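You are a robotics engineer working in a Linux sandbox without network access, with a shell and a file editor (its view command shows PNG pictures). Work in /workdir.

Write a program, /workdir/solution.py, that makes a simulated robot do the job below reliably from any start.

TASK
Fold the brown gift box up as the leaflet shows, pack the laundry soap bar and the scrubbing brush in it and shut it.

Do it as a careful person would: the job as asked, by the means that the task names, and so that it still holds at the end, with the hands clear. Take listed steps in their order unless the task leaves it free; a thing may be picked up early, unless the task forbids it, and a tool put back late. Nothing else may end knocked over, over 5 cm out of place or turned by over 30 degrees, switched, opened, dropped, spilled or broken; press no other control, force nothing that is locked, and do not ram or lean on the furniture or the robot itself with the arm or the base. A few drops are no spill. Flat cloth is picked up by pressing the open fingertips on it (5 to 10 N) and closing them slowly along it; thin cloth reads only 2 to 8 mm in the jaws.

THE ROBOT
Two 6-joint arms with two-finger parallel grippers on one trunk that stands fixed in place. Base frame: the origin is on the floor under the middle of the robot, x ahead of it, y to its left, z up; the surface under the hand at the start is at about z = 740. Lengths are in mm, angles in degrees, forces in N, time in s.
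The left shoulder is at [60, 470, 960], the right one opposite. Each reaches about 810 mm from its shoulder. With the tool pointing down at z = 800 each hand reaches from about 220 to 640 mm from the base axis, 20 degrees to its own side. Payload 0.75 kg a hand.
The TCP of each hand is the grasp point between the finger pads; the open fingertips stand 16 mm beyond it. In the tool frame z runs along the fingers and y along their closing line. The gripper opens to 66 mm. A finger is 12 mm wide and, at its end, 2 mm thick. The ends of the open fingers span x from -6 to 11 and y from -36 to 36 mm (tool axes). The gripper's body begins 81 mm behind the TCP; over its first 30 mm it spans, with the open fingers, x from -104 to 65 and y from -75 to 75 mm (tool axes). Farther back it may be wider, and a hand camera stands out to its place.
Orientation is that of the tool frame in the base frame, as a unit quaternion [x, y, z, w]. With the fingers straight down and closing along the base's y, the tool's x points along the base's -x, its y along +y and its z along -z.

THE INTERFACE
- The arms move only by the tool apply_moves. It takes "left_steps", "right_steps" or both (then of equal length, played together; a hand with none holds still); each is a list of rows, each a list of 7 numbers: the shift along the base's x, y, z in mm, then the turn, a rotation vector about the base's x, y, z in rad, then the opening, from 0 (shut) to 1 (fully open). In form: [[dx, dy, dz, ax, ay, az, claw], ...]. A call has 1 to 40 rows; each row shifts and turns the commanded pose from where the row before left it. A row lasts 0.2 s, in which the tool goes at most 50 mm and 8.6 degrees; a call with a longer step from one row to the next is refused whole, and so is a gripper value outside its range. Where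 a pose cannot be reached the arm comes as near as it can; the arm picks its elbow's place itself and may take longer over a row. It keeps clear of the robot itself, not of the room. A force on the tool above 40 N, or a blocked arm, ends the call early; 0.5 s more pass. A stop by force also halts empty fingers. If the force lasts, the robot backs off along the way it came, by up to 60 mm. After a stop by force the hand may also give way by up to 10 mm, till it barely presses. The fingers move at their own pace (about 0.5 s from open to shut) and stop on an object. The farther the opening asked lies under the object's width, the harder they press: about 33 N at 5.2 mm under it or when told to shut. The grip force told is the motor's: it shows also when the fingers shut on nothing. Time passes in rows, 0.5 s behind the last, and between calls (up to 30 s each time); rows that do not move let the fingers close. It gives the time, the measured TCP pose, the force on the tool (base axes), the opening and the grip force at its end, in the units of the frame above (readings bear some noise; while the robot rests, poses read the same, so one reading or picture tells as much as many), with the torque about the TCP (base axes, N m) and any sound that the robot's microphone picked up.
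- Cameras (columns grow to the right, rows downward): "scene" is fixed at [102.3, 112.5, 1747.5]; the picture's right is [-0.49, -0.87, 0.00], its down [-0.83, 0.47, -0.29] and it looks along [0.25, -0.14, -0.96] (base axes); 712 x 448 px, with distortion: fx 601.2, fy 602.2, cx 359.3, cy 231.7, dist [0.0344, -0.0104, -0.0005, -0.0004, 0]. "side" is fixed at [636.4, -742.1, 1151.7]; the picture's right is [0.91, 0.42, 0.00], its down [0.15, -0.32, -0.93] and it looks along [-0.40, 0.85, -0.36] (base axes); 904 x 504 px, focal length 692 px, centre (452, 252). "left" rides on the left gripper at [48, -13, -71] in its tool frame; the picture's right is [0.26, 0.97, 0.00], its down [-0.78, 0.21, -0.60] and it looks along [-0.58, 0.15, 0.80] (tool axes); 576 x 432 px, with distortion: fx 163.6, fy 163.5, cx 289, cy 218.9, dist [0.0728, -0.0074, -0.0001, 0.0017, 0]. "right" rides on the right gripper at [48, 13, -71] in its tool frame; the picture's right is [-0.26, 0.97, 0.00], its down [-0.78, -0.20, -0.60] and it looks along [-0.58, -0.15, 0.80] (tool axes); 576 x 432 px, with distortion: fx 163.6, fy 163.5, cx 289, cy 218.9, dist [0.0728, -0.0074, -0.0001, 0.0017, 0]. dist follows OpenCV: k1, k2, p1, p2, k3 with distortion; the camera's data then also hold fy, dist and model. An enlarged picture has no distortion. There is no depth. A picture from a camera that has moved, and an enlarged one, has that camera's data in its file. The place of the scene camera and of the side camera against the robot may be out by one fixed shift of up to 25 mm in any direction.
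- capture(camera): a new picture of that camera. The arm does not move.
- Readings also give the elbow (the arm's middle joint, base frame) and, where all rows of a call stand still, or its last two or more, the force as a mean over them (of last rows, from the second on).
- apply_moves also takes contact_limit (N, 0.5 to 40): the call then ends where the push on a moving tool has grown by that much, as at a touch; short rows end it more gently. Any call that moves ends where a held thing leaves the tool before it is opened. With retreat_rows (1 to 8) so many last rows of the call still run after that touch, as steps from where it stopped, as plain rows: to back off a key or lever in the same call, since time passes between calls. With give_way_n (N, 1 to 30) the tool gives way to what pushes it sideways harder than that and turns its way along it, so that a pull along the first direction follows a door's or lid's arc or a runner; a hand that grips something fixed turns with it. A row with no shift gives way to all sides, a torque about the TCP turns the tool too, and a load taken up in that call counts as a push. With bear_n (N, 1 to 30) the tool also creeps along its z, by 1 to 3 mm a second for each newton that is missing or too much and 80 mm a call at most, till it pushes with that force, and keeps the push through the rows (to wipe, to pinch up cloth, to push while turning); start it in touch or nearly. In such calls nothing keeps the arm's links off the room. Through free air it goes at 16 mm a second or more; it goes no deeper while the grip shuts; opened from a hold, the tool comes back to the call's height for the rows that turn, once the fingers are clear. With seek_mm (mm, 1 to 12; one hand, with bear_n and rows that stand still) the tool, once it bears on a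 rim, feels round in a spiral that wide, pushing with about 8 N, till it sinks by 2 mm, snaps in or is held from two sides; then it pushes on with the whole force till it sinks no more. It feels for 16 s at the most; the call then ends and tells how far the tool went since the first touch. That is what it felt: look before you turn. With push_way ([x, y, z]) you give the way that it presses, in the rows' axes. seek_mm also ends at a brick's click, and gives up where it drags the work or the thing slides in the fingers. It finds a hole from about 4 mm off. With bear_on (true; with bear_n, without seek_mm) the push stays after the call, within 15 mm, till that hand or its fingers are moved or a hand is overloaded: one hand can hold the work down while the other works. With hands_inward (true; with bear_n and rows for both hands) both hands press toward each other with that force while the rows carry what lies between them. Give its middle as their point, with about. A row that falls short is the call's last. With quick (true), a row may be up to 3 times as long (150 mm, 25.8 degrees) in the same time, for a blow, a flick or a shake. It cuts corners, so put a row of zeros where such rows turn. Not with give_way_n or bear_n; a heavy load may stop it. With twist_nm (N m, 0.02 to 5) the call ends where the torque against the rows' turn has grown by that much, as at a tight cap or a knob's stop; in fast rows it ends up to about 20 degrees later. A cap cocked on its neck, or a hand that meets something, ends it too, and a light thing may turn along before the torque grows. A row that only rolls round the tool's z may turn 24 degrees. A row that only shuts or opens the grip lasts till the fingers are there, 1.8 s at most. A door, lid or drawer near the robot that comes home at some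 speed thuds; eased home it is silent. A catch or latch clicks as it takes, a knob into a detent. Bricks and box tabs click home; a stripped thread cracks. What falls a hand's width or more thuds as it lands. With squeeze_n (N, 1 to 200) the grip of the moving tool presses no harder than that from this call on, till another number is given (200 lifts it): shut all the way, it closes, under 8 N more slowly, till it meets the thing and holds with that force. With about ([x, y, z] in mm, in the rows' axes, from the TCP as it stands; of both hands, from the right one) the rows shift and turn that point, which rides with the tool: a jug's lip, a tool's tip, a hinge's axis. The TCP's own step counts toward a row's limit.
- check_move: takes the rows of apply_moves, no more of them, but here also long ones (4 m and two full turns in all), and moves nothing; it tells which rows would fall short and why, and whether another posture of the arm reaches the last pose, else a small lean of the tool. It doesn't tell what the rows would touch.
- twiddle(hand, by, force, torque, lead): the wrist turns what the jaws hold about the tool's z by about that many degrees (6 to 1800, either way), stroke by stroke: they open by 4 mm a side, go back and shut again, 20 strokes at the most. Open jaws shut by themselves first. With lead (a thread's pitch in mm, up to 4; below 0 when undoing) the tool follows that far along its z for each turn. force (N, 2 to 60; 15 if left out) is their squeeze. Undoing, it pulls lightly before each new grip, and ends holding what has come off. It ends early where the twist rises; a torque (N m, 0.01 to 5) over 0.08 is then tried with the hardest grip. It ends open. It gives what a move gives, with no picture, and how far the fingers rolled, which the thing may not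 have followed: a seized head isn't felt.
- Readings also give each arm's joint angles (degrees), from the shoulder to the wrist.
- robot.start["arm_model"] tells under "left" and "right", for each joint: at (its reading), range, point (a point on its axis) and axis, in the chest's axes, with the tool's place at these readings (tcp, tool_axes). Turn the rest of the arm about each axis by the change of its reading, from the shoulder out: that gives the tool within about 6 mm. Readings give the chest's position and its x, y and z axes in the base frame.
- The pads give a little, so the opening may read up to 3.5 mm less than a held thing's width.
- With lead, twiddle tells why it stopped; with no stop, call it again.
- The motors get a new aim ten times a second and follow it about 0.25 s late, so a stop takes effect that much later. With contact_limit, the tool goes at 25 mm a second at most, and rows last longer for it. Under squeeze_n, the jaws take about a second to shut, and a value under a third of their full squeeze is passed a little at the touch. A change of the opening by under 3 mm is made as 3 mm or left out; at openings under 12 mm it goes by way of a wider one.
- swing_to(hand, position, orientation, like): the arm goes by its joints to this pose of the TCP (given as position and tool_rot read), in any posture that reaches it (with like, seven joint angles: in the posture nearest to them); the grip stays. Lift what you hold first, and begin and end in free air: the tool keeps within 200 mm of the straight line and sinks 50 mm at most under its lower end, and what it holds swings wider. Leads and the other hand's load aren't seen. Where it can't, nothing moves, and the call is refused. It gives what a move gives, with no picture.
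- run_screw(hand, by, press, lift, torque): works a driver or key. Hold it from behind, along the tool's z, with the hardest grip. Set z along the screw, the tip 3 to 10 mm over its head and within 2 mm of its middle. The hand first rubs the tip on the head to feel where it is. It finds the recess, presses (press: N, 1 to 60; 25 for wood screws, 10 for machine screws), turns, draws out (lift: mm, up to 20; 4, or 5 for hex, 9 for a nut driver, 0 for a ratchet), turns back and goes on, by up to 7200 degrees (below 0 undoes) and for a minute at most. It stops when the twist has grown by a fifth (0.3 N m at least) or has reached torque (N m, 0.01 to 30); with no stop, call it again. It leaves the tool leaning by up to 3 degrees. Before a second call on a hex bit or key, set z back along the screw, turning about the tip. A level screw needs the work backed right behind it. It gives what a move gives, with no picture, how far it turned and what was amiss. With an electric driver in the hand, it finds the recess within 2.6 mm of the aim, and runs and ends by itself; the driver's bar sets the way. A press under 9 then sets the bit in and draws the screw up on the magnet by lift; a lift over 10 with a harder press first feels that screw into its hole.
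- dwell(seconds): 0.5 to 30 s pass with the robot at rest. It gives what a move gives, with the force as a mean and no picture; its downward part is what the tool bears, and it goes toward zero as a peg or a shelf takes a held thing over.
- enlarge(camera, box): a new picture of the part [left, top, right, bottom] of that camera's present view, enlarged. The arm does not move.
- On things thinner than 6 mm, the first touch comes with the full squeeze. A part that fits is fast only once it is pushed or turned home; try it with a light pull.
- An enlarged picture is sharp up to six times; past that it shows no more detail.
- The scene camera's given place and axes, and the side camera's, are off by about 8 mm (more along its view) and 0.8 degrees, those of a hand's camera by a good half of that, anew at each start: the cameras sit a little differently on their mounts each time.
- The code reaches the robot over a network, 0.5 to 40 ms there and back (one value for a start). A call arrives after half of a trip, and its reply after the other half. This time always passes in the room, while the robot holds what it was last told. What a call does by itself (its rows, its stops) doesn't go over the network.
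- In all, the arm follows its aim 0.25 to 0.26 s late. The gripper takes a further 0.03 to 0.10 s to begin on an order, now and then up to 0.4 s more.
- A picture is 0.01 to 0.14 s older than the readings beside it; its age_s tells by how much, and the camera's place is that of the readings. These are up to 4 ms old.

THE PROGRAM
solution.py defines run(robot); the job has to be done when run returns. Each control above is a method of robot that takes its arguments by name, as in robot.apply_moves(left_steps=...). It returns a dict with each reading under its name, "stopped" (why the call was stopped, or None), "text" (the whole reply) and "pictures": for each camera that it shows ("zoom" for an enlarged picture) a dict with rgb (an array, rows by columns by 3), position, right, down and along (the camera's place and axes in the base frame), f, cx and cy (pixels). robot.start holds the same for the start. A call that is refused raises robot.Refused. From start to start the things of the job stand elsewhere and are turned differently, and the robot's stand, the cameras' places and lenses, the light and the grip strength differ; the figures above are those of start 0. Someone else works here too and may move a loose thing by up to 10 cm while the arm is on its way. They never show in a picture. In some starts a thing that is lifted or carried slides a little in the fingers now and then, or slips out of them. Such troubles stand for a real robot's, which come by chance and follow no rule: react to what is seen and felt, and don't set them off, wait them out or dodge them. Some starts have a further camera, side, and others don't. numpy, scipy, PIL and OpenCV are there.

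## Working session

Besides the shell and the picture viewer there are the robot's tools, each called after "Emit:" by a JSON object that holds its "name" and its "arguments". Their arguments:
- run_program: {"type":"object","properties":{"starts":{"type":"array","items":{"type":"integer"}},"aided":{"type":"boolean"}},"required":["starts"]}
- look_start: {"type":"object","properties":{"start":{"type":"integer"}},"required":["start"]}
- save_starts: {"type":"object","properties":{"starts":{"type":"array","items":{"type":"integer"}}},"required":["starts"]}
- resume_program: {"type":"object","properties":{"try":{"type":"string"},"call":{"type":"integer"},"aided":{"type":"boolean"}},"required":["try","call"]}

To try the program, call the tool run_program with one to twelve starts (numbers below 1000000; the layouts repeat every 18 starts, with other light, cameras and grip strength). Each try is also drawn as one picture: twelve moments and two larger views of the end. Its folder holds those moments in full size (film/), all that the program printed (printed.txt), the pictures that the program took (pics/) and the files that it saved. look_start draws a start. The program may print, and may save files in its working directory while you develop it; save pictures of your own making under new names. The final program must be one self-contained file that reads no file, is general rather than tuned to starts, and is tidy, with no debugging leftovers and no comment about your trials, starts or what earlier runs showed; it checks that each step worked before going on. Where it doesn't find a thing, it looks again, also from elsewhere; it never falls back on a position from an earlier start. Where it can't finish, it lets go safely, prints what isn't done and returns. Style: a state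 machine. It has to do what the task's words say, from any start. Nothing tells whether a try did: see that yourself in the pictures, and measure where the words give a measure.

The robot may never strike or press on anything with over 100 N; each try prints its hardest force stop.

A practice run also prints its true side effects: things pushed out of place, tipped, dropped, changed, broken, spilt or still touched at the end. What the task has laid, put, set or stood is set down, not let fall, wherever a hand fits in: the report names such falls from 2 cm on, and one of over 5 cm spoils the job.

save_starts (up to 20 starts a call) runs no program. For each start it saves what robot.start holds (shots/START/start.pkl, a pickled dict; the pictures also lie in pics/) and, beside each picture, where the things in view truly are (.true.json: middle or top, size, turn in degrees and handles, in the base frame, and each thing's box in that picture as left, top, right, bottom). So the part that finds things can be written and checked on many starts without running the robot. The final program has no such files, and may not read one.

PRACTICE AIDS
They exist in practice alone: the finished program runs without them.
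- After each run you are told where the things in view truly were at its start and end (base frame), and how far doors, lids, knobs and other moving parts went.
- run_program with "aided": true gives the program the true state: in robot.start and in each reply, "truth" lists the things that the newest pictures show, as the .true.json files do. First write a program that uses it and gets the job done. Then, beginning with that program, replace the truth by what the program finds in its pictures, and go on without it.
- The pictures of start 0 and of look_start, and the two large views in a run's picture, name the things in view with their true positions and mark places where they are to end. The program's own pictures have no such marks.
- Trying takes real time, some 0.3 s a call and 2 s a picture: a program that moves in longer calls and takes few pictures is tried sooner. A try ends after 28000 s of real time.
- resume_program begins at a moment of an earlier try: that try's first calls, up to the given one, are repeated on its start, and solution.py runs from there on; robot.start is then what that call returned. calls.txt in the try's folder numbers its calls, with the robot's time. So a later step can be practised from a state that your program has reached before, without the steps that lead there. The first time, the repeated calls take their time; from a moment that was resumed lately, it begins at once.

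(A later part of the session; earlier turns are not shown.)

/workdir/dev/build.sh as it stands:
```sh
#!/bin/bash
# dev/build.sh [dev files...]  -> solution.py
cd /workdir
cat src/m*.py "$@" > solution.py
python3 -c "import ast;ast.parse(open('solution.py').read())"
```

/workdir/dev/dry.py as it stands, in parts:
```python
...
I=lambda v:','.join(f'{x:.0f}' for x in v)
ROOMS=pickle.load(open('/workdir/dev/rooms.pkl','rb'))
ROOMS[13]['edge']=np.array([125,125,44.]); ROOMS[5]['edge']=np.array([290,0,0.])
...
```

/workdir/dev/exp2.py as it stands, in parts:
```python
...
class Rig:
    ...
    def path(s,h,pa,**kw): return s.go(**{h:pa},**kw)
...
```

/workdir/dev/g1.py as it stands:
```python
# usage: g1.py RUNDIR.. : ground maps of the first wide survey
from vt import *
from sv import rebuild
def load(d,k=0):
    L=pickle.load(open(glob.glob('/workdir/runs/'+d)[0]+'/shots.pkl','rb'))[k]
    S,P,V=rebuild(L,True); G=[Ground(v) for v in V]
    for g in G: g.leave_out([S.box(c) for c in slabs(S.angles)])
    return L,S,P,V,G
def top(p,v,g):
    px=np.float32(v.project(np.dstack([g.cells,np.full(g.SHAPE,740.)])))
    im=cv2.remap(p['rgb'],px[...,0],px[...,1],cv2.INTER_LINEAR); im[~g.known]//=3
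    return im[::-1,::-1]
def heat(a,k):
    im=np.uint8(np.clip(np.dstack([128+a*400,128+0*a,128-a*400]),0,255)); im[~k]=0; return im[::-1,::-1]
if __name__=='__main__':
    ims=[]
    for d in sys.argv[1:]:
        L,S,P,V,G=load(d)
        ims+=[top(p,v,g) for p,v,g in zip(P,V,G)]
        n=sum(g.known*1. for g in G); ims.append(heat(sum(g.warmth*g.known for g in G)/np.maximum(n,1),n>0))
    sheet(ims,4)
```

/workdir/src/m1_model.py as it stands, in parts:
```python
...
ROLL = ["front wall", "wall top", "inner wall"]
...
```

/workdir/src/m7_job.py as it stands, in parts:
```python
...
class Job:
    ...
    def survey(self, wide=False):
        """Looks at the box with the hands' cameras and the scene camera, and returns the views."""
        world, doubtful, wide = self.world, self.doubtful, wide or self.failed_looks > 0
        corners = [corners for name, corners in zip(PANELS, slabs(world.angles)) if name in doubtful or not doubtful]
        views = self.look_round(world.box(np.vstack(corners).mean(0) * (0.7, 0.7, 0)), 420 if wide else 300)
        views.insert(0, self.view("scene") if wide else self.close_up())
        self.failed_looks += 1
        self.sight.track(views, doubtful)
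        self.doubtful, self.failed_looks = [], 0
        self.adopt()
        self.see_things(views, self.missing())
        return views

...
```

```bash
cd /workdir; cat src/m6_slide.py; cat dev/harness.py; cat dev/dry3.py
```

```text
# ---------------------------------------------------------------- moving the box and the things

class Carry(Step):
    """Moves the box over the table by one of its standing walls."""
    name = "box"
    touched = [*SIDES, *ROLL]
    OPENING = 36.0
    LIFT = 6.0

    def __init__(self, world, places):
        angles, ways = world.angles, []
        self.places = places
        motions = [world.box.inverse() @ on_table(place) for place in places[3::3]]
        walls = [side for side in SIDES if angles[side] > 65] + ["front wall"] * bool(angles["tabs"])
        for wall, offset, finger, lean, sideways in itertools.product(walls, (-38, 0, 38), (1, -1), (-10, 0, 10), SIDEWAYS):
            hinge = hinge_of(wall)
            point = hinge.point(angles[wall], 36, offset) + Y * 3.4 * (wall == "front wall")
            hold = tip_at(point, hinge.facing(finger, lean, sideways), self.OPENING)
            keys = [hold, *(hold.seen_from(motion) for motion in motions)]
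            cost = (sideways / 30) ** 2 + (lean / 12) ** 2 + abs(offset) / 150
            ways.append(Way(cost, [keys[0].shifted(Z * 65), *keys, keys[-1].shifted(Z * 65)]))
        self.work = Choice(ways, [(1, angles)], self.touched)

    def perform(self, job, plan):
        rig, hand, hold = job.rig, plan.hand, plan.way.keys[1]
        rig.go(hand, hold.seen_from(job.world.box), step=25)
        rig.settle(hand, within=2, tries=1)
        rig.go(hand, *[rig.aim[hand].opened(0)] * 4)
        path = [hold.seen_from(on_table(place)).opened(0).shifted(Z * self.LIFT) for place in self.places]
        job.expect_box(self.places[-1], doubt=25)
        rig.go(hand, *path, step=14, angle=4)
        rig.go(hand, path[-1].shifted(-Z * (self.LIFT - 2)))
        job.note("carried")
        here = rig.aim[hand].opened(self.OPENING)
        rig.go(hand, here, here, here.shifted(Z * 65), step=22)


class Drag(Step):
    """Slides the flat blank straight over the table, under one pressing fingertip."""
    name = "box"
    PRESS = 14.0

    def __init__(self, world, spots, shift):
        self.shift, along = shift, shift @ world.box.rot
        ways = [Way(way.cost, [*way.keys, *(key.shifted(along) for key in way.keys[::-1])], way.style)
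                for way in anchor_ways(spots, (0, 15, 28, 38, 45))]
        self.work = Choice(ways, [(1, world.angles)])

    def surcharge(self, hand, way, world):
        """The finger needs the table under it."""
        ends = world.edge.inverse()(world.box(way.style) + np.outer((0, 1), self.shift))
        return 0.0 if ends[:, 0].min() > 30 else np.inf

    def take_hold(self, job, plan):
        job.rig.press_on(plan.hand, plan.way.keys[1].seen_from(job.world.box), -self.PRESS * Z)
        job.expect_box(job.world.box.flat() + self.shift, doubt=15)

    def perform(self, job, plan):
        rig, hand, extra = job.rig, plan.hand, -self.PRESS * Z
        self.take_hold(job, plan)
        start, drag = rig.pose(hand).opened(0), unit(self.shift) * self.PRESS / 2
        for share in np.linspace(0, 1, int(np.linalg.norm(self.shift) / 22) + 2)[1:]:
            pose = start.shifted(self.shift * share)
            rig.go(hand, rig.sprung(hand, pose, extra + drag), step=8)
            level = pose.shifted(Z * (rig.pose(hand).tcp - pose.tcp)[2])
            sideways = capped((extra + 0.4 * rig.lag_force(hand, level)) * (1, 1, 0), 6)
            extra = sideways + Z * (extra[2] - 0.5 * (self.PRESS + rig.effort(hand)[2]))
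            job.note("drag")
        rig.lift_off(hand, HOVER - 20)


class Fetch(Drag):
    """Slides a loose thing in the same way."""

    def __init__(self, name, world, shift):
        self.name, self.touched, self.lay_at = name, [name], world.things[name]
        super().__init__(world, [world.box.inverse()(self.lay_at((x, 0, SIZES[name][2]))) for x in (0, -18, 18)], shift)

    def approach(self, plan, world):
        """Shut fingers would hide the thing from the camera."""
        return {plan.hand: plan.way.keys[0].seen_from(world.box).shifted(Z * 12).opened(JAW)}

    def look(self, job, plan):
        job.spot(self.name, plan.hand)
        job.rig.go(plan.hand, job.rig.aim[plan.hand].opened(0))

    def take_hold(self, job, plan):
        thing = job.world.things[self.name]
        job.rig.press_on(plan.hand, plan.way.keys[1].seen_from(job.world.box).shifted(thing.origin - self.lay_at.origin), -self.PRESS * Z)
        job.world.things[self.name] = Frame(thing.rot, thing.origin + self.shift)


def line_of_places(start, goal, count):
    return start + np.outer(np.linspace(0, 1, count), [*(goal - start)[:2], wrap(goal[2] - start[2])])


def plan_move(world, goal):
    """A step that takes the box to the goal, or as far toward it as one hand can, with its plan; or None."""
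    here, standing = world.box.flat(), max(world.angles[side] for side in SIDES) > 65
    for share in (1, 0.7, 0.45, 0.25):
        places = line_of_places(here, line_of_places(here, goal, 21)[int(20 * share)], 13)
        if standing:
            step = Carry(world, places)
        else:
            spots = lying(grid((-50, 0, 50), (-105, -40, 0, 40, 105, 205)), world.angles)
            step = Drag(world, spots, (places[-1] - here) * (1, 1, 0))
        plan = best_plan(step, world, TRIFLING)
        if plan and plan.cost < BEARABLE + 2:
            return step, plan
    return None


def rim_points(angles):
    """Points along the edges of all panels, in the box frame."""
    points = []
    for name, frame in panel_frames(angles).items():
        corners = np.pad(PANELS[name].outline, ((0, 0), (0, 1)))
        for a, b in zip(corners, np.roll(corners, 1, 0)):
            points.extend(frame(np.linspace(a, b, int(np.linalg.norm(b - a) / 40) + 1, endpoint=False)))
    return np.array(points)


def room_at(world, rim, places):
    """How much room the box has round it at each of these places, and before it would tip off the table."""
    c, s = cosd(places[:, 2:]), sind(places[:, 2:])
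    points = np.vstack([rim, rim.mean(0)])
    points = np.stack([places[:, :1] + c * points[:, 0] - s * points[:, 1], places[:, 1:2] + s * points[:, 0] + c * points[:, 1],
                       TABLE_Z + points[:, 2] + 0 * c], -1)
    middles = np.stack([points[:, -1], np.pad(places[:, :2], ((0, 0), (0, 1)))], 1)
    return np.minimum(world.distance(points, berth=0).min(1), world.edge.inverse()(middles)[..., 0].min(1) - 45)


def choose_place(world, now, later, most):
    """A place for the box where one of the steps `now` and as many as may be of `later` can be done; or None."""
    here, rim = world.box.flat(), rim_points(world.angles)
    least = min(12.0, room_at(world, rim, here[None])[0] - 1)
    turnable = max(world.angles[side] for side in SIDES) > 65

    def distance(places):
        return np.hypot(*(places - here).T[:2]) / 200 + abs(wrap(places[..., 2] - here[2])) / 60

    def burden(place, bound):
        there, total = replace(world, box=on_table(place)), distance(place)
        if total > bound or room_at(world, rim, line_of_places(here, place, 16)).min() < least:
            return np.inf
        if not any(plan_cost(step, there) < most for step in now):
            return np.inf
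        for step, weight in later:
            total += weight * (plan_cost(step, there) - TRIFLING)
            if total > bound:
                return np.inf
        for miss in ((9, 9, 2), (9, -9, -2), (-9, 9, -2), (-9, -9, 2)):
            total += 1.5 * all(plan_cost(step, replace(world, box=on_table(place + miss))) >= BEARABLE for step in now)
        return total if total < bound and plan_move(world, place) else np.inf

    def best_of(places, best, bound):
        places = places[room_at(world, rim, places) > 20]
        for place in places[np.argsort(distance(places))]:
            if (total := burden(place, bound)) < bound:
                best, bound = place, total
        return best, bound

    if turnable:
        coarse = itertools.product(range(300, 620, 45), range(-300, 301, 60), range(0, 360, 18))
    else:
        coarse = itertools.product(range(260, 640, 20), range(-320, 321, 30), here[2:])
    nudges = np.array(list(itertools.product((-22, 0, 22), (-30, 0, 30), (-9, 0, 9) if turnable else (0,))), float)
    best, bound = best_of(np.vstack([list(coarse), here + 2 * nudges]), None, np.inf)
    return None if best is None else best_of(best + nudges, best, bound)[0]


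SLOTS = {"soap bar": np.array([33.0, 5.0, BOARD]), "brush": np.array([-33.0, 5.0, BOARD])}


@functools.cache
def grasps():
    """Ways to take a thing across its width, in its own frame. Two in a row differ by half a turn."""
    ways = []
    for along, across, half in itertools.product(range(-42, 43, 7), (-12, -6, 0, 6, 12), (0, 180)):
        hold = tip_at(Z * 13, turn(Z, half) @ turn(X, across) @ turn(Y, along) @ tool_axes(-Z, Y), JAW)
        ways.append(Way((along / 35) ** 2 + (across / 12) ** 2, [hold.shifted(Z * 95), hold], len(ways) // 2))
    return Choice(ways, [])


def grasp_costs(name, hand, world, mind_box=True):
    """For each kind of grasp of a loose thing that this arm can reach, its cost and its way."""
    numbers, costs, balls = grasps().within_reach(hand, replace(world, box=world.things[name]), [name])
    if mind_box:
        costs = np.where((box_distance(world.box.inverse()(balls), world.angles) - ARM_RADII).min((1, 2)) > 3, costs, np.inf)
    return {grasps().ways[numbers[i]].style: (costs[i], grasps().ways[numbers[i]]) for i in np.argsort(-costs)}


def within_grasp(name, world):
    """Whether an arm could pick a loose thing up where it lies, if the box were out of the way."""
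    return any(cost < 2.2 for hand in HANDS for cost, _ in grasp_costs(name, hand, world, mind_box=False).values())


def rim_of(name):
    """Points round the foot of a loose thing."""
    return np.array(list(itertools.product(np.linspace(-0.5, 0.5, 5), (-0.5, 0.5), [0.05]))) * SIZES[name]


def room_beside(name, world, points):
    """How far points of a loose thing are from the box and all else on the table."""
    return min(world.distance(points, [name], berth=0).min(), box_distance(world.box.inverse()(points), world.angles).min())


def plan_fetch(name, world):
    """A step that drags a loose thing to where an arm can pick it up, with its plan; or None."""
    thing = world.things[name]
    for length, heading in itertools.product((60, 90, 120, 160, 200), range(0, 360, 20)):
        shift = turn(Z, heading) @ X * length
        swept = thing(rim_of(name)) + np.linspace(0.15, 1, 7)[:, None, None] * shift
        roomy = room_beside(name, world, swept) > 10 and room_beside(name, world, swept[-1]) > 28
        moved = replace(world, things={**world.things, name: Frame(thing.rot, thing.origin + shift)})
        if roomy and world.edge.inverse()(swept)[..., 0].min() > 15 and within_grasp(name, moved):
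            step = Fetch(name, world, shift)
            if plan := best_plan(step, world, TRIFLING):
                return step, plan
    return None


@dataclass
class Load:
    """A thing between the fingers, with the pose in which it was taken and where it lay then."""
    name: str
    hand: str
    taken_at: Pose
    lay_at: Frame

    def frame(self, rig):
        now = rig.pose(self.hand)
        return Frame(now.rot, now.tcp) @ Frame(self.taken_at.rot, self.taken_at.tcp).inverse() @ self.lay_at

    def is_held(self, rig):
        """By its width, or by its thickness if it has fallen on its side."""
        return SIZES[self.name][2] - 6 < rig.pose(self.hand).width < SIZES[self.name][1] + 7

    def check(self, rig):
        if not self.is_held(rig):
            raise Trouble(f"the {self.name} is not between the fingers")

    def set_down(self, job, pose):
        """Lowers the thing until it is borne, and opens the fingers just clear of it."""
        rig = job.rig
        rig.touch(self.hand, pose.opened(0))
        self.check(rig)
        here = rig.pose(self.hand)
        if here.tcp[2] - pose.tcp[2] > 9:
            raise Trouble(f"the {self.name} has come down on something")
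        here = here.opened(here.width + 8)
        rig.go(self.hand, here, here, squeeze_n=200)
        job.load = None

    def put_back(self, job):
        rig = job.rig
        here = rig.pose(self.hand).opened(0)
        rig.go(self.hand, here.shifted(Z * max(0, self.taken_at.tcp[2] + 95 - here.tcp[2])), step=20)
        travel(rig, job.world, {self.hand: self.taken_at.shifted(Z * 95).opened(0)}, laden=self.hand)
        self.set_down(job, self.taken_at)
        job.world.things[self.name] = self.lay_at


class Transfer(Step):
    """Picks a loose thing up across its width, and sets it down at a place given in the box frame."""
    SQUEEZE = 14.0

    def __init__(self, name, angles, place, known=None):
        self.name, self.touched, self.place = name, [name], place
        ways = [Way(0.0, [key.seen_from(place).opened(SIZES[name][1] + 6) for key in way.keys], way.style) for way in grasps().ways]
        self.work = Choice(ways, [(1, angles)])
        self.known = {} if known is None else known

    def grasp(self, hand, way, world):
        key = hand, *world.box.flat()
            self.known[key] = grasp_costs(self.name, hand, world) if self.name in world.things else {}
        return self.known[key].get(way.style, (np.inf, None))

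    def surcharge(self, hand, way, world):
        return self.grasp(hand, way, world)[0]

    def approach(self, plan, world):
        self.pick = self.grasp(plan.hand, plan.way, world)[1]
        return {plan.hand: self.pick.keys[0].seen_from(world.things[self.name])}

    def look(self, job, plan):
        job.spot(self.name, plan.hand)

    def pick_up(self, job, hand):
        rig = job.rig
        above, hold = (key.seen_from(job.world.things[self.name]) for key in self.pick.keys)
        rig.go(hand, above, hold.shifted(Z * 32), step=25)
        rig.settle(hand, within=2, tries=1)
        rig.go(hand, hold, step=12)
        if rig.pose(hand).tcp[2] - hold.tcp[2] > 11:
            raise Trouble(f"a finger has landed on the {self.name}")
        rig.settle(hand, within=4, tries=1)
        rig.go(hand, hold.opened(0), squeeze_n=self.SQUEEZE)
        job.note(f"gripped {rig.pose(hand).width:.1f}")
        job.load = Load(self.name, hand, rig.pose(hand), job.world.things.pop(self.name))
        job.load.check(rig)
        rig.go(hand, above.opened(0), step=20)
        job.load.check(rig)

    def put_down(self, job, plan):
        job.load.set_down(job, plan.way.keys[1].seen_from(job.world.box))
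        job.world.things[self.name] = job.world.box @ self.place

    def perform(self, job, plan):
        rig, hand = job.rig, plan.hand
        self.pick_up(job, hand)
        travel(rig, job.world, {hand: plan.way.keys[0].seen_from(job.world.box).opened(0)}, laden=hand)
        job.load.check(rig)
        self.put_down(job, plan)
        rig.go(hand, rig.aim[hand].shifted(Z * 95), step=22)


class Pack(Transfer):
    """Sets a loose thing down in its half of the box."""

    def __init__(self, name, angles):
        super().__init__(name, angles, Frame(turn(Z, 90), SLOTS[name]))
        self.result = {name: 1}

    def put_down(self, job, plan):
        job.load.set_down(job, plan.way.keys[1].seen_from(job.glance(plan.hand)))
        job.expect(self.result)


def from_work(points):
    """How far points lie from the middle of the place that both arms reach well."""
    return np.linalg.norm(points[..., :2] - (440, 20), axis=-1)


def plan_park(name, world):
    """A step that sets a loose thing down well away from the work, with its plan; or None."""
    thing, known = world.things[name], {}
    spots = np.array(list(itertools.product(range(240, 740, 16), range(-560, 561, 16), [TABLE_Z])))
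    depth, along, _ = world.edge.inverse()(spots).T
    inboard = np.min([depth, along - world.ends[0], world.ends[1] - along], 0)
    spots = spots[(inboard > 46) & (from_work(spots) > from_work(thing.origin) + 40)]
    order = np.argsort(0.1 * np.linalg.norm(spots - thing.origin, axis=1) - np.minimum(from_work(spots), 400))
    hands = [hand for hand in HANDS if any(cost < EASY for cost, _ in grasp_costs(name, hand, world).values())]
    for spot, hand, aslant in itertools.product(spots[order], hands, (0, 180, 30, 210, -30, 150)):
        way = (spot - SHOULDER[hand])[:2]
        place = on_table([*spot[:2], np.degrees(np.arctan2(*way[::-1])) + aslant])
        if 260 < np.hypot(*way) < 665 and room_beside(name, world, place(rim_of(name))) > 22:
            step = Transfer(name, world.angles, world.box.inverse() @ place, known)
            if (plan := best_plan(step, world, TRIFLING)) and plan.cost < EASY - 0.5:
                return step, plan
    return None


# ================= dev harness (real sight, truth only for printing) =================
import pickle, base64, time as _time
np.set_printoptions(precision=1, suppress=True, linewidth=200)
I = lambda v: ','.join(f'{x:.0f}' for x in v)
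SHORT = {k: ''.join(w[0] for w in k.split()) for k in CREASES}
SAVED = None

class DevRig(Rig):
    def __init__(s, robot):
        s.T = {}; s.fresh = set(); s.shots = []; s.log = []; s.aim = {}; s.calls = -1
        super().__init__(robot); s.take(robot.start)
    def take(s, r):
        for t in r.get('truth') or []: s.T[t['name'].replace('brown gift box ', '')] = t
        if r.get('truth'): s.fresh = {t['name'].replace('brown gift box ', '') for t in r['truth']}
        s.calls += 1
        if 'left_position' in r:
            for l in r['text'].split('\n'):
                if not l.startswith(('stop', 't:', 'left_', 'right_', 'chest', 'left joints allow', 'right joints allow')): print('   NOTE', l[:200])
        s.log.append(({h: (p.tcp, p.rot) for h, p in s.aim.items()}, {k: v for k, v in r.items() if k != 'pictures'}))
        return super().take(r)
    def true_box(s):
        b = s.T['brown gift box']; return on_table([*b['centre'][:2], b['yaw']])
    def true_angles(s): return {k: s.T[k]['now'] if k in s.T else 0.0 for k in CREASES}
    told = {}
    def brief(s, changes=False):
        if not s.T: return f"t={s.reply['t']:.0f} #{s.calls}"
        b = s.T['brown gift box']; old, s.told = s.told, s.true_angles()
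        return f"t={s.reply['t']:.0f} #{s.calls} ({b['centre'][0]:.0f},{b['centre'][1]:.0f},{b['yaw']:.0f}{'^%d' % b['tilt'] if b['tilt'] else ''}) " + ' '.join(f"{SHORT[k]}={v:.{int(abs(v) < 9)}f}{'' if k in s.fresh else '?'}" for k, v in s.true_angles().items() if (abs(v - old.get(k, 0)) if changes else abs(v)) > 0.6) + s.items(changes)
    lay = {}
    def items(s, changes):
        old, s.lay = s.lay, {k[-5:]: I([*v['centre'], v['yaw'], v['tilt']]) for k, v in s.T.items() if k in ('laundry soap bar', 'scrubbing brush')}
        return ''.join(f' {k}={v}' for k, v in s.lay.items() if v != old.get(k) or not changes)
    def zoom(s, c, X, half):
        p = s.cams[c]
        d = np.asarray(X, float) - p['position']; z = d @ p['along']
        u = p['cx'] + p['f'] * (d @ p['right']) / z; v = p['cy'] + p['f'] * (d @ p['down']) / z
        H, W = p['rgb'].shape[:2]; a = half * p['f'] / z; b = a * H / W
        u = np.clip(u, a, W - a); v = np.clip(v, b, H - b)
        s.enlarged(c, [max(0, u - a), max(0, v - b), min(W, u + a), min(H, v + b)])

class DevJob(Job):
    verbose = True; plan = None; task = 'LOOK'
    def __init__(s, robot):
        super().__init__(robot); s.rig = DevRig(robot); s.marks = {}; s.shots = []; s.pending = []
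        s.rig.cams = dict(robot.start.get('pictures', {}))
        if SAVED:
            d = pickle.loads(base64.b64decode(SAVED)); P = lambda t: Pose(*t); F = lambda t: Frame(*t)
            s.sight.state, s.sight.cov = d['sight']; r = s.rig; r.calls = d['calls']; r.lead = d['lead']
            r.calibration = {h: s.sight.calibration(h) for h in HANDS}
            r.aim = {h: P(d['aim'][h]) for h in HANDS}; r.sent = {h: P(d['sent'][h]) for h in HANDS}
            s.world = World(s.sight.box, F(d['edge']), F(d['leaflet']), {k: F(v) for k, v in d['things'].items()}, s.sight.angles, d.get('ends', (-600, 600)))
            r.cams = {c: {**p, 'rgb': np.zeros(p['rgb'], np.uint8)} for c, p in d['cams'].items()}
            s.scene = View('scene', r.cams['scene']); s.scene.camera = s.sight.camera(s.scene); vars(s).update(d.get('more', {})); r.heard = d.get('heard', '')
            s.done = {(k if isinstance(k, str) else (globals()[k[0]], k[1])): v for k, v in s.done.items()}; s.adopt()
    def state(s):
        r, w, U = s.rig, s.world, lambda o: tuple(vars(o).values())
        return dict(sight=(s.sight.state.copy(), s.sight.cov.copy()), calls=r.calls, lead=dict(r.lead), aim={h: U(r.aim[h]) for h in HANDS}, sent={h: U(r.sent[h]) for h in HANDS},
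                    edge=U(w.edge), ends=w.ends, leaflet=U(w.leaflet), things={k: U(v) for k, v in w.things.items()}, cams={c: {**p, 'rgb': p['rgb'].shape} for c, p in r.cams.items() if c not in HANDS},
                    more=dict(done={(k if isinstance(k, str) else (k[0].__name__, k[1])): v for k, v in s.done.items()}, task=s.task), heard='click' * ('click' in r.heard))
    def mark(s): s.marks[s.rig.calls] = s.state()
    def view(s, source, picture=None, **k):
        picture = picture or s.rig.picture(source)
        ok, png = cv2.imencode('.png', picture['rgb'])
        s.pending.append((source, {**picture, 'rgb': png}, {k: v for k, v in s.rig.reply.items() if k not in ('pictures', 'truth', 'text')}))
        s.before = (s.sight.state.copy(), s.sight.cov.copy())
        return super().view(source, picture, **k)
    def seen(s, tag, doubtful=()):
        s.shots.append(dict(tag=tag, views=s.pending, before=s.before, after=s.sight.state.copy(), doubtful=list(doubtful), truth=dict(s.rig.T), calls=s.rig.calls)); s.pending = []
        if not s.rig.T: return ' '.join([I(s.sight.state[:3]), *[f'{SHORT[k]}={v:.0f}' for k, v in s.sight.angles.items() if abs(v) > 2]])
        d = s.sight.state[:3] - s.rig.true_box().flat(); d[2] = wrap(d[2]); T = s.rig.true_angles()
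        return f'err {I(d)} ' + ' '.join(f'{SHORT[k]}{v - T[k]:+.0f}' for k, v in s.sight.angles.items() if abs(v - T[k]) > 3.5 and k in s.rig.fresh)
    def survey(s, **k):
        doubtful = list(s.doubtful)
        try: return super().survey(**k)
        finally: print('   done', s.rig.brief(not s.verbose), '|', s.seen('survey', doubtful)); s.mark()
    def glance(s, hand, **k):
        try: return super().glance(hand, **k)
        finally:
            e = s.seen('glance')
            if s.verbose: print('   glance', e)
    def note(s, tag):
        if not s.verbose: return
        rig, h = s.rig, s.plan.hand; inv = s.world.box.inverse()
        print("  ", tag, "tip", I(inv(rig.pose(h).tip(getattr(s.plan.way.style, 'finger', 0)))), 'F', I(inv.rot @ rig.effort(h)), 'A', I(inv(rig.pose(OTHER[h]).tip())), 'F', I(inv.rot @ rig.effort(OTHER[h])), rig.brief(True).split(' p bar')[0])
    def carry_out(s, step, plan):
        s.plan = plan; k = plan.way.keys[1]
        print('==', type(step).__name__, step.name, plan.hand, f'cost {plan.cost:.1f}', *(['z', I(k.rot[:, 2] * 10), 'tip', I(k.tip()), *(['anchor', I(plan.anchor.style), I(plan.anchor.keys[1].rot[:, 2] * 10)] if plan.anchor else [])] if s.verbose else []))
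        super().carry_out(step, plan)
    def move_box(s, goal):
        print('== Move to', I(goal), f'cpu {_time.process_time():.0f}'); super().move_box(np.array(goal, float))
    def spot(s, name, hand):
        try: super().spot(name, hand)
        finally:
            s.seen('spot'); t = [v for k, v in s.rig.T.items() if name in k]
            print('   spot', I(s.world.things[name].flat()) if name in s.world.things else None, 'true', *[I([*v['centre'], v['yaw']]) for v in t])
    def see_room(s, views): super().see_room(views); s.room()
    def room(s):
        w = s.world; print('   edge', I(w.edge.flat()), I(w.ends), 'leaflet', I(w.leaflet.flat()), *[f'{k} {I(v.flat())}' for k, v in w.things.items()])

class DevMachine(Machine):
    until = State.DONE; MOST_TROUBLES = 4
    def __init__(s, job):
        super().__init__(job); s.state = s.task = State[job.task]
    def turn(s):
        if s.state is s.until: return State.DONE
        if s.state is not s.task and s.state is not State.RECOVER: print('####', s.state.name, s.job.rig.brief(), f'cpu {_time.process_time():.0f}')
        if s.state is not State.RECOVER: s.job.task = s.state.name
        return super().turn()
    def note_trouble(s, e):
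        super().note_trouble(e); print('   TROUBLE', str(e)[:110], s.job.rig.brief(True))
        if not isinstance(e, Trouble):
            import traceback; print(traceback.format_exc()[-700:])

def main(job): DevMachine(job).run()

def run(robot):
    job = DevJob(robot)
    try: main(job)
    except Exception:
        import traceback; print(traceback.format_exc()[-900:])
    finally:
        print('END', job.rig.brief()); print(' ' * 2600)
        for n, o in (('log', job.rig.log), ('shots', job.shots), ('marks', job.marks)): pickle.dump(o, open(n + '.pkl', 'wb'))
# usage: dry3.py starts.. : the state machine's plans, offline, on the rooms of run 067 (else rooms.pkl)
from g1 import *
import dry
I=dry.I
class Dry(Job):
    def __init__(s,i):
        s.done={'tabs':0,'soap bar':0,'brush':0}; s.out=[]; s.G=None; s.load=None
        if glob.glob(f'/workdir/runs/067_start{i}'):
            L,S,P,V,G=load(f'067_start{i}'); near=S.box.flat(); e,ends=find_table(G); lf=find_leaflet(G,e,near)[1]
            s.world=World(S.box,e,lf,{},{**dict.fromkeys(CREASES,0.),**s.done},ends); print('corner',I(e((0,ends[0],0))[:2]),ends); s.G=Job.grounds(s,V)
            s.world.things={n:find_thing(n,s.G,near,700)[1] for n in SIZES}
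        else: s.world=dry.world_of(i)
    def survey(s,wide=False): return None
    def grounds(s,v):
        for g in s.G: g.leave_out([f(block(n)) for n,f in s.world.things.items()])
        return s.G
    def carry_out(s,step,plan):
        w=s.world; tag=f"{type(step).__name__[0]}{''.join(x[0] for x in step.name.split())}{plan.cost:.0f}"
        w.angles={**w.angles,**step.result}
        if isinstance(step,Pack): del w.things[step.name]; s.done[step.name]=1
        elif isinstance(step,Transfer): w.things[step.name]=w.box@step.place; tag=f"Park-{step.name[:2]}({I(w.things[step.name].flat())}){plan.cost:.0f}"
        elif isinstance(step,Carry): w.box=on_table(step.places[-1]); tag=f'[C {I(w.box.flat())} {plan.cost:.0f}]'
        elif isinstance(step,Drag) and step.name=='box': w.box=on_table(w.box.flat()+step.shift); tag=f'[D {I(w.box.flat())} {plan.cost:.0f}]'
        elif isinstance(step,Drag): w.things[step.name]=Frame(np.eye(3),step.shift)@w.things[step.name]; tag=f'Fetch-{step.name[:2]}({I(w.things[step.name].flat())}){plan.cost:.0f}'
        s.out.append(tag)
    def withdraw(s): pass
class M(Machine):
    MOST_TROUBLES=0
    def check(s): return s.onward()
    def note_trouble(s,e):
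        super().note_trouble(e)
        if not isinstance(e,Trouble): raise e
if __name__=='__main__':
    for i in map(int,sys.argv[1:]):
        t=time.time(); j=Dry(i); m=M(j); m.state=m.task=State.CLEAR; m.run(); print(i,f'{time.time()-t:.0f}s',' '.join(j.out),flush=True)
```

```bash
cd /workdir; cat > /tmp/e4.py <<'E'
import sys; sys.path.insert(0,'/workdir/dev'); from ed import *
sub(J,'''        world, doubtful, wide = self.world, self.doubtful, wide or self.failed_looks > 0
''','''        world, wide = self.world, wide or self.failed_looks > 0
        doubtful = [name for name in self.doubtful if not (name in ROLL and self.done["tabs"])]
''')
E
python3 /tmp/e4.py && dev/build.sh dev/harness.py && python3 -c "import solution" && cd dev && (timeout 500 python3 dry3.py 1 > /tmp/o1 2>&1 & timeout 500 python3 dry3.py 9 > /tmp/o2 2>&1; wait; tail -5 /tmp/o1 /tmp/o2 | cut -c1-700)
```

```text
tail: option used in invalid context -- 5
```

```bash
cat /tmp/o1 /tmp/o2 | cut -c1-700
```

```text
corner 632,-363 (np.int64(-708), np.int64(-364))
The box is folded, packed and shut.
1 76s Park-so(624,-288,18)0 Fetch-br(540,-108,123)1 Park-br(576,-224,25)2 Nrs0 Frs1 [C 422,75,59 0] Nls1 Fls1 Trbe3 Tlfe3 Tlbe4 Sls0 [C 367,30,-27 1] Trfe2 Srs1 [C 413,30,9 0] Niw1 Rfw0 Riw3 Nlf0 Nrlw1 [C 547,-60,45 0] Frlw0 Nllw1 Fllw2 Flf2 [C 368,30,-9 1] Rbw2 Psb1 Pb0 Sl1
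corner 690,-430 (np.int64(-792), np.int64(-208))
The box is folded, packed and shut.
9 87s Park-so(688,-304,15)2 Nrs0 Frs1 Nls1 Fls2 Tlbe4 [C 345,90,54 0] Trbe2 Tlfe2 Sls0 [C 368,0,-18 1] Trfe2 Srs1 [C 480,-60,18 1] Niw1 Rfw1 [C 436,-60,-0 0] Riw2 Nlf0 Nllw1 Nrlw3 Flf3 [C 322,60,-108 0] Fllw1 Frlw2 Rbw2 Psb3 Fetch-br(580,-172,123)3 Pb4 [C 323,60,-153 0] Sl1
```

Emit:
{"name": "run_program", "arguments": {"starts": [19,24,27,28,33,37,42,45,46,51], "aided": true}}

```text
start 19: the program ran to its end; ended at 701 s after 523 calls; force stops 0; side effects: none; picture: runs/071_start19/film.png
truly, at the start (base frame, mm): brown gift box middle [353.0, 105.0, 741.0], turned 32.0 degrees; laundry soap bar middle [486.0, -139.0, 754.0], turned 98.0 degrees; brown gift box inside top [352.0, 107.0, 743.0], turned 32.0 degrees; scrubbing brush middle [595.0, -108.0, 755.0], turned -58.0 degrees; brown gift box back wall middle [297.0, 195.0, 741.0], turned to -0.0 degrees (shut 90.0, open 0.0); brown gift box left side middle [251.0, 42.0, 741.0], turned to -0.0 degrees (shut 90.0, open 0.0); brown gift box left back ear middle [196.0, 129.0, 741.0], turned to 0.0 degrees (shut 90.0, open 0.0); brown gift box right side middle [455.0, 169.0, 741.0], turned to -0.0 degrees (shut 90.0, open 0.0); brown gift box front wall middle [408.0, 16.0, 741.0], turned to -0.0 degrees (shut 90.0, open 0.0); brown gift box right back ear middle [400.0, 256.0, 741.0], turned to 0.0 degrees (shut 90.0, open 0.0); brown gift box wall top middle [425.0, -11.0, 741.0], turned to -0.0 degrees (shut 90.0, open 0.0); brown gift box lid middle [244.0, 280.0, 741.0], turned to 0.0 degrees (shut 90.0, open 0.0); brown gift box left front ear middle [305.0, -45.0, 741.0], turned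 to -0.0 degrees (shut 90.0, open 0.0); brown gift box right front ear middle [509.0, 82.0, 741.0], turned to -0.0 degrees (shut 90.0, open 0.0); brown gift box inner wall middle [442.0, -38.0, 741.0], turned to -0.0 degrees (shut 90.0, open 0.0); brown gift box left lid wing middle [150.0, 225.0, 741.0], turned to 0.0 degrees (shut 90.0, open 0.0)
truly, at the end (base frame, mm): brown gift box middle [341.0, 58.0, 741.0], turned 27.0 degrees; laundry soap bar middle [617.0, -292.0, 754.0], turned 17.0 degrees; brown gift box inside top [340.0, 59.0, 743.0], turned 27.0 degrees; scrubbing brush middle [556.0, -226.0, 755.0], turned -154.0 degrees; brown gift box wall top middle [374.0, -7.0, 800.0], turned to 70.0 degrees (shut 90.0, open 0.0); brown gift box left front ear middle [319.0, -36.0, 771.0], turned to 89.6 degrees (shut 90.0, open 0.0); brown gift box inner wall middle [372.0, -4.0, 773.0], turned to 107.5 degrees (shut 90.0, open 0.0); brown gift box front wall middle [376.0, -10.0, 770.0], turned to 89.7 degrees (shut 90.0, open 0.0); brown gift box left side middle [259.0, 15.0, 770.0], turned to 88.3 degrees (shut 90.0, open 0.0); brown gift box right front ear middle [429.0, 21.0, 769.0], turned to 89.6 degrees (shut 90.0, open 0.0); brown gift box left back ear middle [251.0, 94.0, 771.0], turned to 89.9 degrees (shut 90.0, open 0.0); brown gift box right side middle [421.0, 100.0, 770.0], turned to 91.1 degrees (shut 90.0, open 0.0); brown gift box right back ear middle [362.0, 150.0, 769.0], turned to 91.8 degrees (shut 90.0, open 0.0); brown gift box back wall middle [292.0, 151.0, 741.0], turned to -0.0 degrees (shut 90.0, open 0.0); brown gift box right lid wing middle [341.0, 293.0, 742.0], turned to 0.4 degrees (shut 90.0, open 0.0); brown gift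 box lid flap middle [202.0, 325.0, 742.0], turned to 0.1 degrees (shut 90.0, open 0.0)
truly, parts that move: brown gift box back wall turns from 90 (shut) to 0 (open) degrees: -0 at the start, -1.5 to 2.2 on the way, -0 at the end; brown gift box left side turns from 90 (shut) to 0 (open) degrees: -0 at the start, -0 to 160.3 on the way, 88.3 at the end; brown gift box left back ear turns from 90 (shut) to 0 (open) degrees: 0 at the start, -74.3 to 172 on the way, 89.9 at the end; brown gift box right side turns from 90 (shut) to 0 (open) degrees: -0 at the start, -0 to 161.5 on the way, 91.1 at the end; brown gift box front wall turns from 90 (shut) to 0 (open) degrees: -0 at the start, -0 to 90.5 on the way, 89.7 at the end; brown gift box right back ear turns from 90 (shut) to 0 (open) degrees: 0 at the start, -78.9 to 172 on the way, 91.8 at the end; brown gift box wall top turns from 90 (shut) to 0 (open) degrees: -0 at the start, -0 to 96.5 on the way, 70 at the end; brown gift box lid turns from 90 (shut) to 0 (open) degrees: 0 at the start, -0.3 to 0.2 on the way, -0 at the end

start 24: the program ran to its end; ended at 1088 s after 822 calls; force stops 1, the hardest at 40 N; side effects: none; picture: runs/071_start24/film.png
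truly, at the start (base frame, mm): brown gift box middle [366.0, 19.0, 741.0], turned -17.0 degrees; laundry soap bar middle [292.0, -232.0, 754.0], turned 177.0 degrees; brown gift box inside top [367.0, 21.0, 743.0], turned -17.0 degrees; scrubbing brush middle [474.0, -276.0, 755.0], turned -43.0 degrees; brown gift box left side middle [251.0, 54.0, 741.0], turned to 0.0 degrees (shut 90.0, open 0.0); brown gift box left front ear middle [221.0, -44.0, 741.0], turned to -0.0 degrees (shut 90.0, open 0.0); brown gift box inner wall middle [317.0, -142.0, 741.0], turned to -0.0 degrees (shut 90.0, open 0.0); brown gift box front wall middle [335.0, -81.0, 741.0], turned to -0.0 degrees (shut 90.0, open 0.0); brown gift box right front ear middle [451.0, -114.0, 741.0], turned to -0.0 degrees (shut 90.0, open 0.0); brown gift box left back ear middle [281.0, 152.0, 741.0], turned to 0.0 degrees (shut 90.0, open 0.0); brown gift box wall top middle [326.0, -112.0, 741.0], turned to -0.0 degrees (shut 90.0, open 0.0); brown gift box back wall middle [397.0, 120.0, 741.0], turned to -0.0 degrees (shut 90.0, open 0.0); brown gift box right side middle [481.0, -16.0, 741.0], turned to -0.0 degrees (shut 90.0, open 0.0); brown gift box right back ear middle [511.0, 82.0, 741.0], turned to 0.0 degrees (shut 90.0, open 0.0); brown gift box left lid wing middle [323.0, 251.0, 741.0], turned to 0.0 degrees (shut 90.0, open 0.0); brown gift box lid middle [426.0, 216.0, 741.0], turned to 0.0 degrees (shut 90.0, open 0.0)
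truly, at the end (base frame, mm): brown gift box middle [323.0, -31.0, 741.0], turned -27.0 degrees; laundry soap bar middle [351.0, -43.0, 757.0], turned -116.0 degrees; brown gift box inside top [324.0, -29.0, 743.0], turned -27.0 degrees; scrubbing brush middle [301.0, -5.0, 758.0], turned 63.0 degrees; brown gift box left back ear middle [302.0, 63.0, 769.0], turned to 89.5 degrees (shut 90.0, open 0.0); brown gift box wall top middle [289.0, -96.0, 798.0], turned to 90.7 degrees (shut 90.0, open 0.0); brown gift box left lid wing middle [249.0, 13.0, 773.0], turned to 92.6 degrees (shut 90.0, open 0.0); brown gift box left side middle [242.0, 11.0, 770.0], turned to 91.3 degrees (shut 90.0, open 0.0); brown gift box front wall middle [288.0, -99.0, 770.0], turned to 89.5 degrees (shut 90.0, open 0.0); brown gift box inner wall middle [291.0, -93.0, 770.0], turned to 88.6 degrees (shut 90.0, open 0.0); brown gift box left front ear middle [235.0, -68.0, 769.0], turned to 89.6 degrees (shut 90.0, open 0.0); brown gift box lid flap middle [293.0, -88.0, 768.0], turned to 85.1 degrees (shut 90.0, open 0.0); brown gift box back wall middle [359.0, 38.0, 770.0], turned to 87.9 degrees (shut 90.0, open 0.0); brown gift box lid middle [326.0, -24.0, 795.0], turned to 94.7 degrees (shut 90.0, open 0.0); brown gift box right front ear middle [345.0, -124.0, 770.0], turned to 89.6 degrees (shut 90.0, open 0.0); brown gift box right back ear middle [412.0, 6.0, 770.0], turned to 89.5 degrees (shut 90.0, open 0.0)
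truly, parts that move: brown gift box left side turns from 90 (shut) to 0 (open) degrees: 0 at the start, 0 to 161.9 on the way, 91.3 at the end; brown gift box left front ear turns from 90 (shut) to 0 (open) degrees: -0 at the start, -74.3 to 172 on the way, 89.6 at the end; brown gift box inner wall turns from 90 (shut) to 0 (open) degrees: -0 at the start, -0 to 110.5 on the way, 88.6 at the end; brown gift box front wall turns from 90 (shut) to 0 (open) degrees: -0 at the start, -0.1 to 90.5 on the way, 89.5 at the end; brown gift box right front ear turns from 90 (shut) to 0 (open) degrees: -0 at the start, -65.5 to 172 on the way, 89.6 at the end; brown gift box left back ear turns from 90 (shut) to 0 (open) degrees: 0 at the start, -74.3 to 172 on the way, 89.5 at the end; brown gift box wall top turns from 90 (shut) to 0 (open) degrees: -0 at the start, -0 to 97.3 on the way, 90.7 at the end; brown gift box back wall turns from 90 (shut) to 0 (open) degrees: -0 at the start, -7.3 to 90.5 on the way, 87.9 at the end

start 27: the program ran to its end; ended at 1202 s after 888 calls; force stops 0; side effects: none; picture: runs/071_start27/film.png
truly, at the start (base frame, mm): brown gift box middle [405.0, 123.0, 741.0], turned 78.0 degrees; laundry soap bar middle [567.0, -108.0, 754.0], turned -90.0 degrees; brown gift box inside top [403.0, 124.0, 743.0], turned 78.0 degrees; scrubbing brush middle [696.0, -182.0, 755.0], turned 119.0 degrees; brown gift box right side middle [431.0, 241.0, 741.0], turned to -0.0 degrees (shut 90.0, open 0.0); brown gift box right back ear middle [330.0, 262.0, 741.0], turned to 0.0 degrees (shut 90.0, open 0.0); brown gift box right front ear middle [531.0, 218.0, 741.0], turned to -0.0 degrees (shut 90.0, open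 0.0); brown gift box back wall middle [302.0, 146.0, 741.0], turned to -0.0 degrees (shut 90.0, open 0.0); brown gift box front wall middle [508.0, 101.0, 741.0], turned to -0.0 degrees (shut 90.0, open 0.0); brown gift box wall top middle [539.0, 94.0, 741.0], turned to -0.0 degrees (shut 90.0, open 0.0); brown gift box right lid wing middle [224.0, 274.0, 741.0], turned to 0.0 degrees (shut 90.0, open 0.0); brown gift box inner wall middle [570.0, 87.0, 741.0], turned to -0.0 degrees (shut 90.0, open 0.0); brown gift box lid middle [204.0, 167.0, 741.0], turned to -0.0 degrees (shut 90.0, open 0.0); brown gift box left side middle [379.0, 6.0, 741.0], turned to 0.0 degrees (shut 90.0, open 0.0); leaflet middle [673.0, 317.0, 873.0], turned -60.0 degrees; brown gift box left back ear middle [279.0, 28.0, 741.0], turned to 0.0 degrees (shut 90.0, open 0.0)
truly, at the end (base frame, mm): brown gift box middle [381.0, 6.0, 741.0], turned -144.0 degrees; laundry soap bar middle [355.0, -13.0, 757.0], turned -54.0 degrees; brown gift box inside top [382.0, 5.0, 743.0], turned -144.0 degrees; scrubbing brush middle [416.0, 22.0, 758.0], turned 125.0 degrees; brown gift box wall top middle [337.0, 66.0, 798.0], turned to 93.2 degrees (shut 90.0, open 0.0); brown gift box right lid wing middle [314.0, -48.0, 773.0], turned to 92.2 degrees (shut 90.0, open 0.0); brown gift box right side middle [307.0, -48.0, 770.0], turned to 90.6 degrees (shut 90.0, open 0.0); brown gift box right back ear middle [374.0, -90.0, 770.0], turned to 89.5 degrees (shut 90.0, open 0.0); brown gift box front wall middle [335.0, 68.0, 770.0], turned to 89.5 degrees (shut 90.0, open 0.0); brown gift box inner wall middle [339.0, 62.0, 770.0], turned to 86.1 degrees (shut 90.0, open 0.0); brown gift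 box lid flap middle [342.0, 59.0, 768.0], turned to 85.1 degrees (shut 90.0, open 0.0); brown gift box left front ear middle [388.0, 102.0, 770.0], turned to 89.6 degrees (shut 90.0, open 0.0); brown gift box right front ear middle [287.0, 29.0, 770.0], turned to 89.6 degrees (shut 90.0, open 0.0); brown gift box lid middle [385.0, 1.0, 795.0], turned to 94.7 degrees (shut 90.0, open 0.0); brown gift box back wall middle [426.0, -57.0, 770.0], turned to 87.9 degrees (shut 90.0, open 0.0); brown gift box left lid wing middle [452.0, 53.0, 773.0], turned to 94.2 degrees (shut 90.0, open 0.0)
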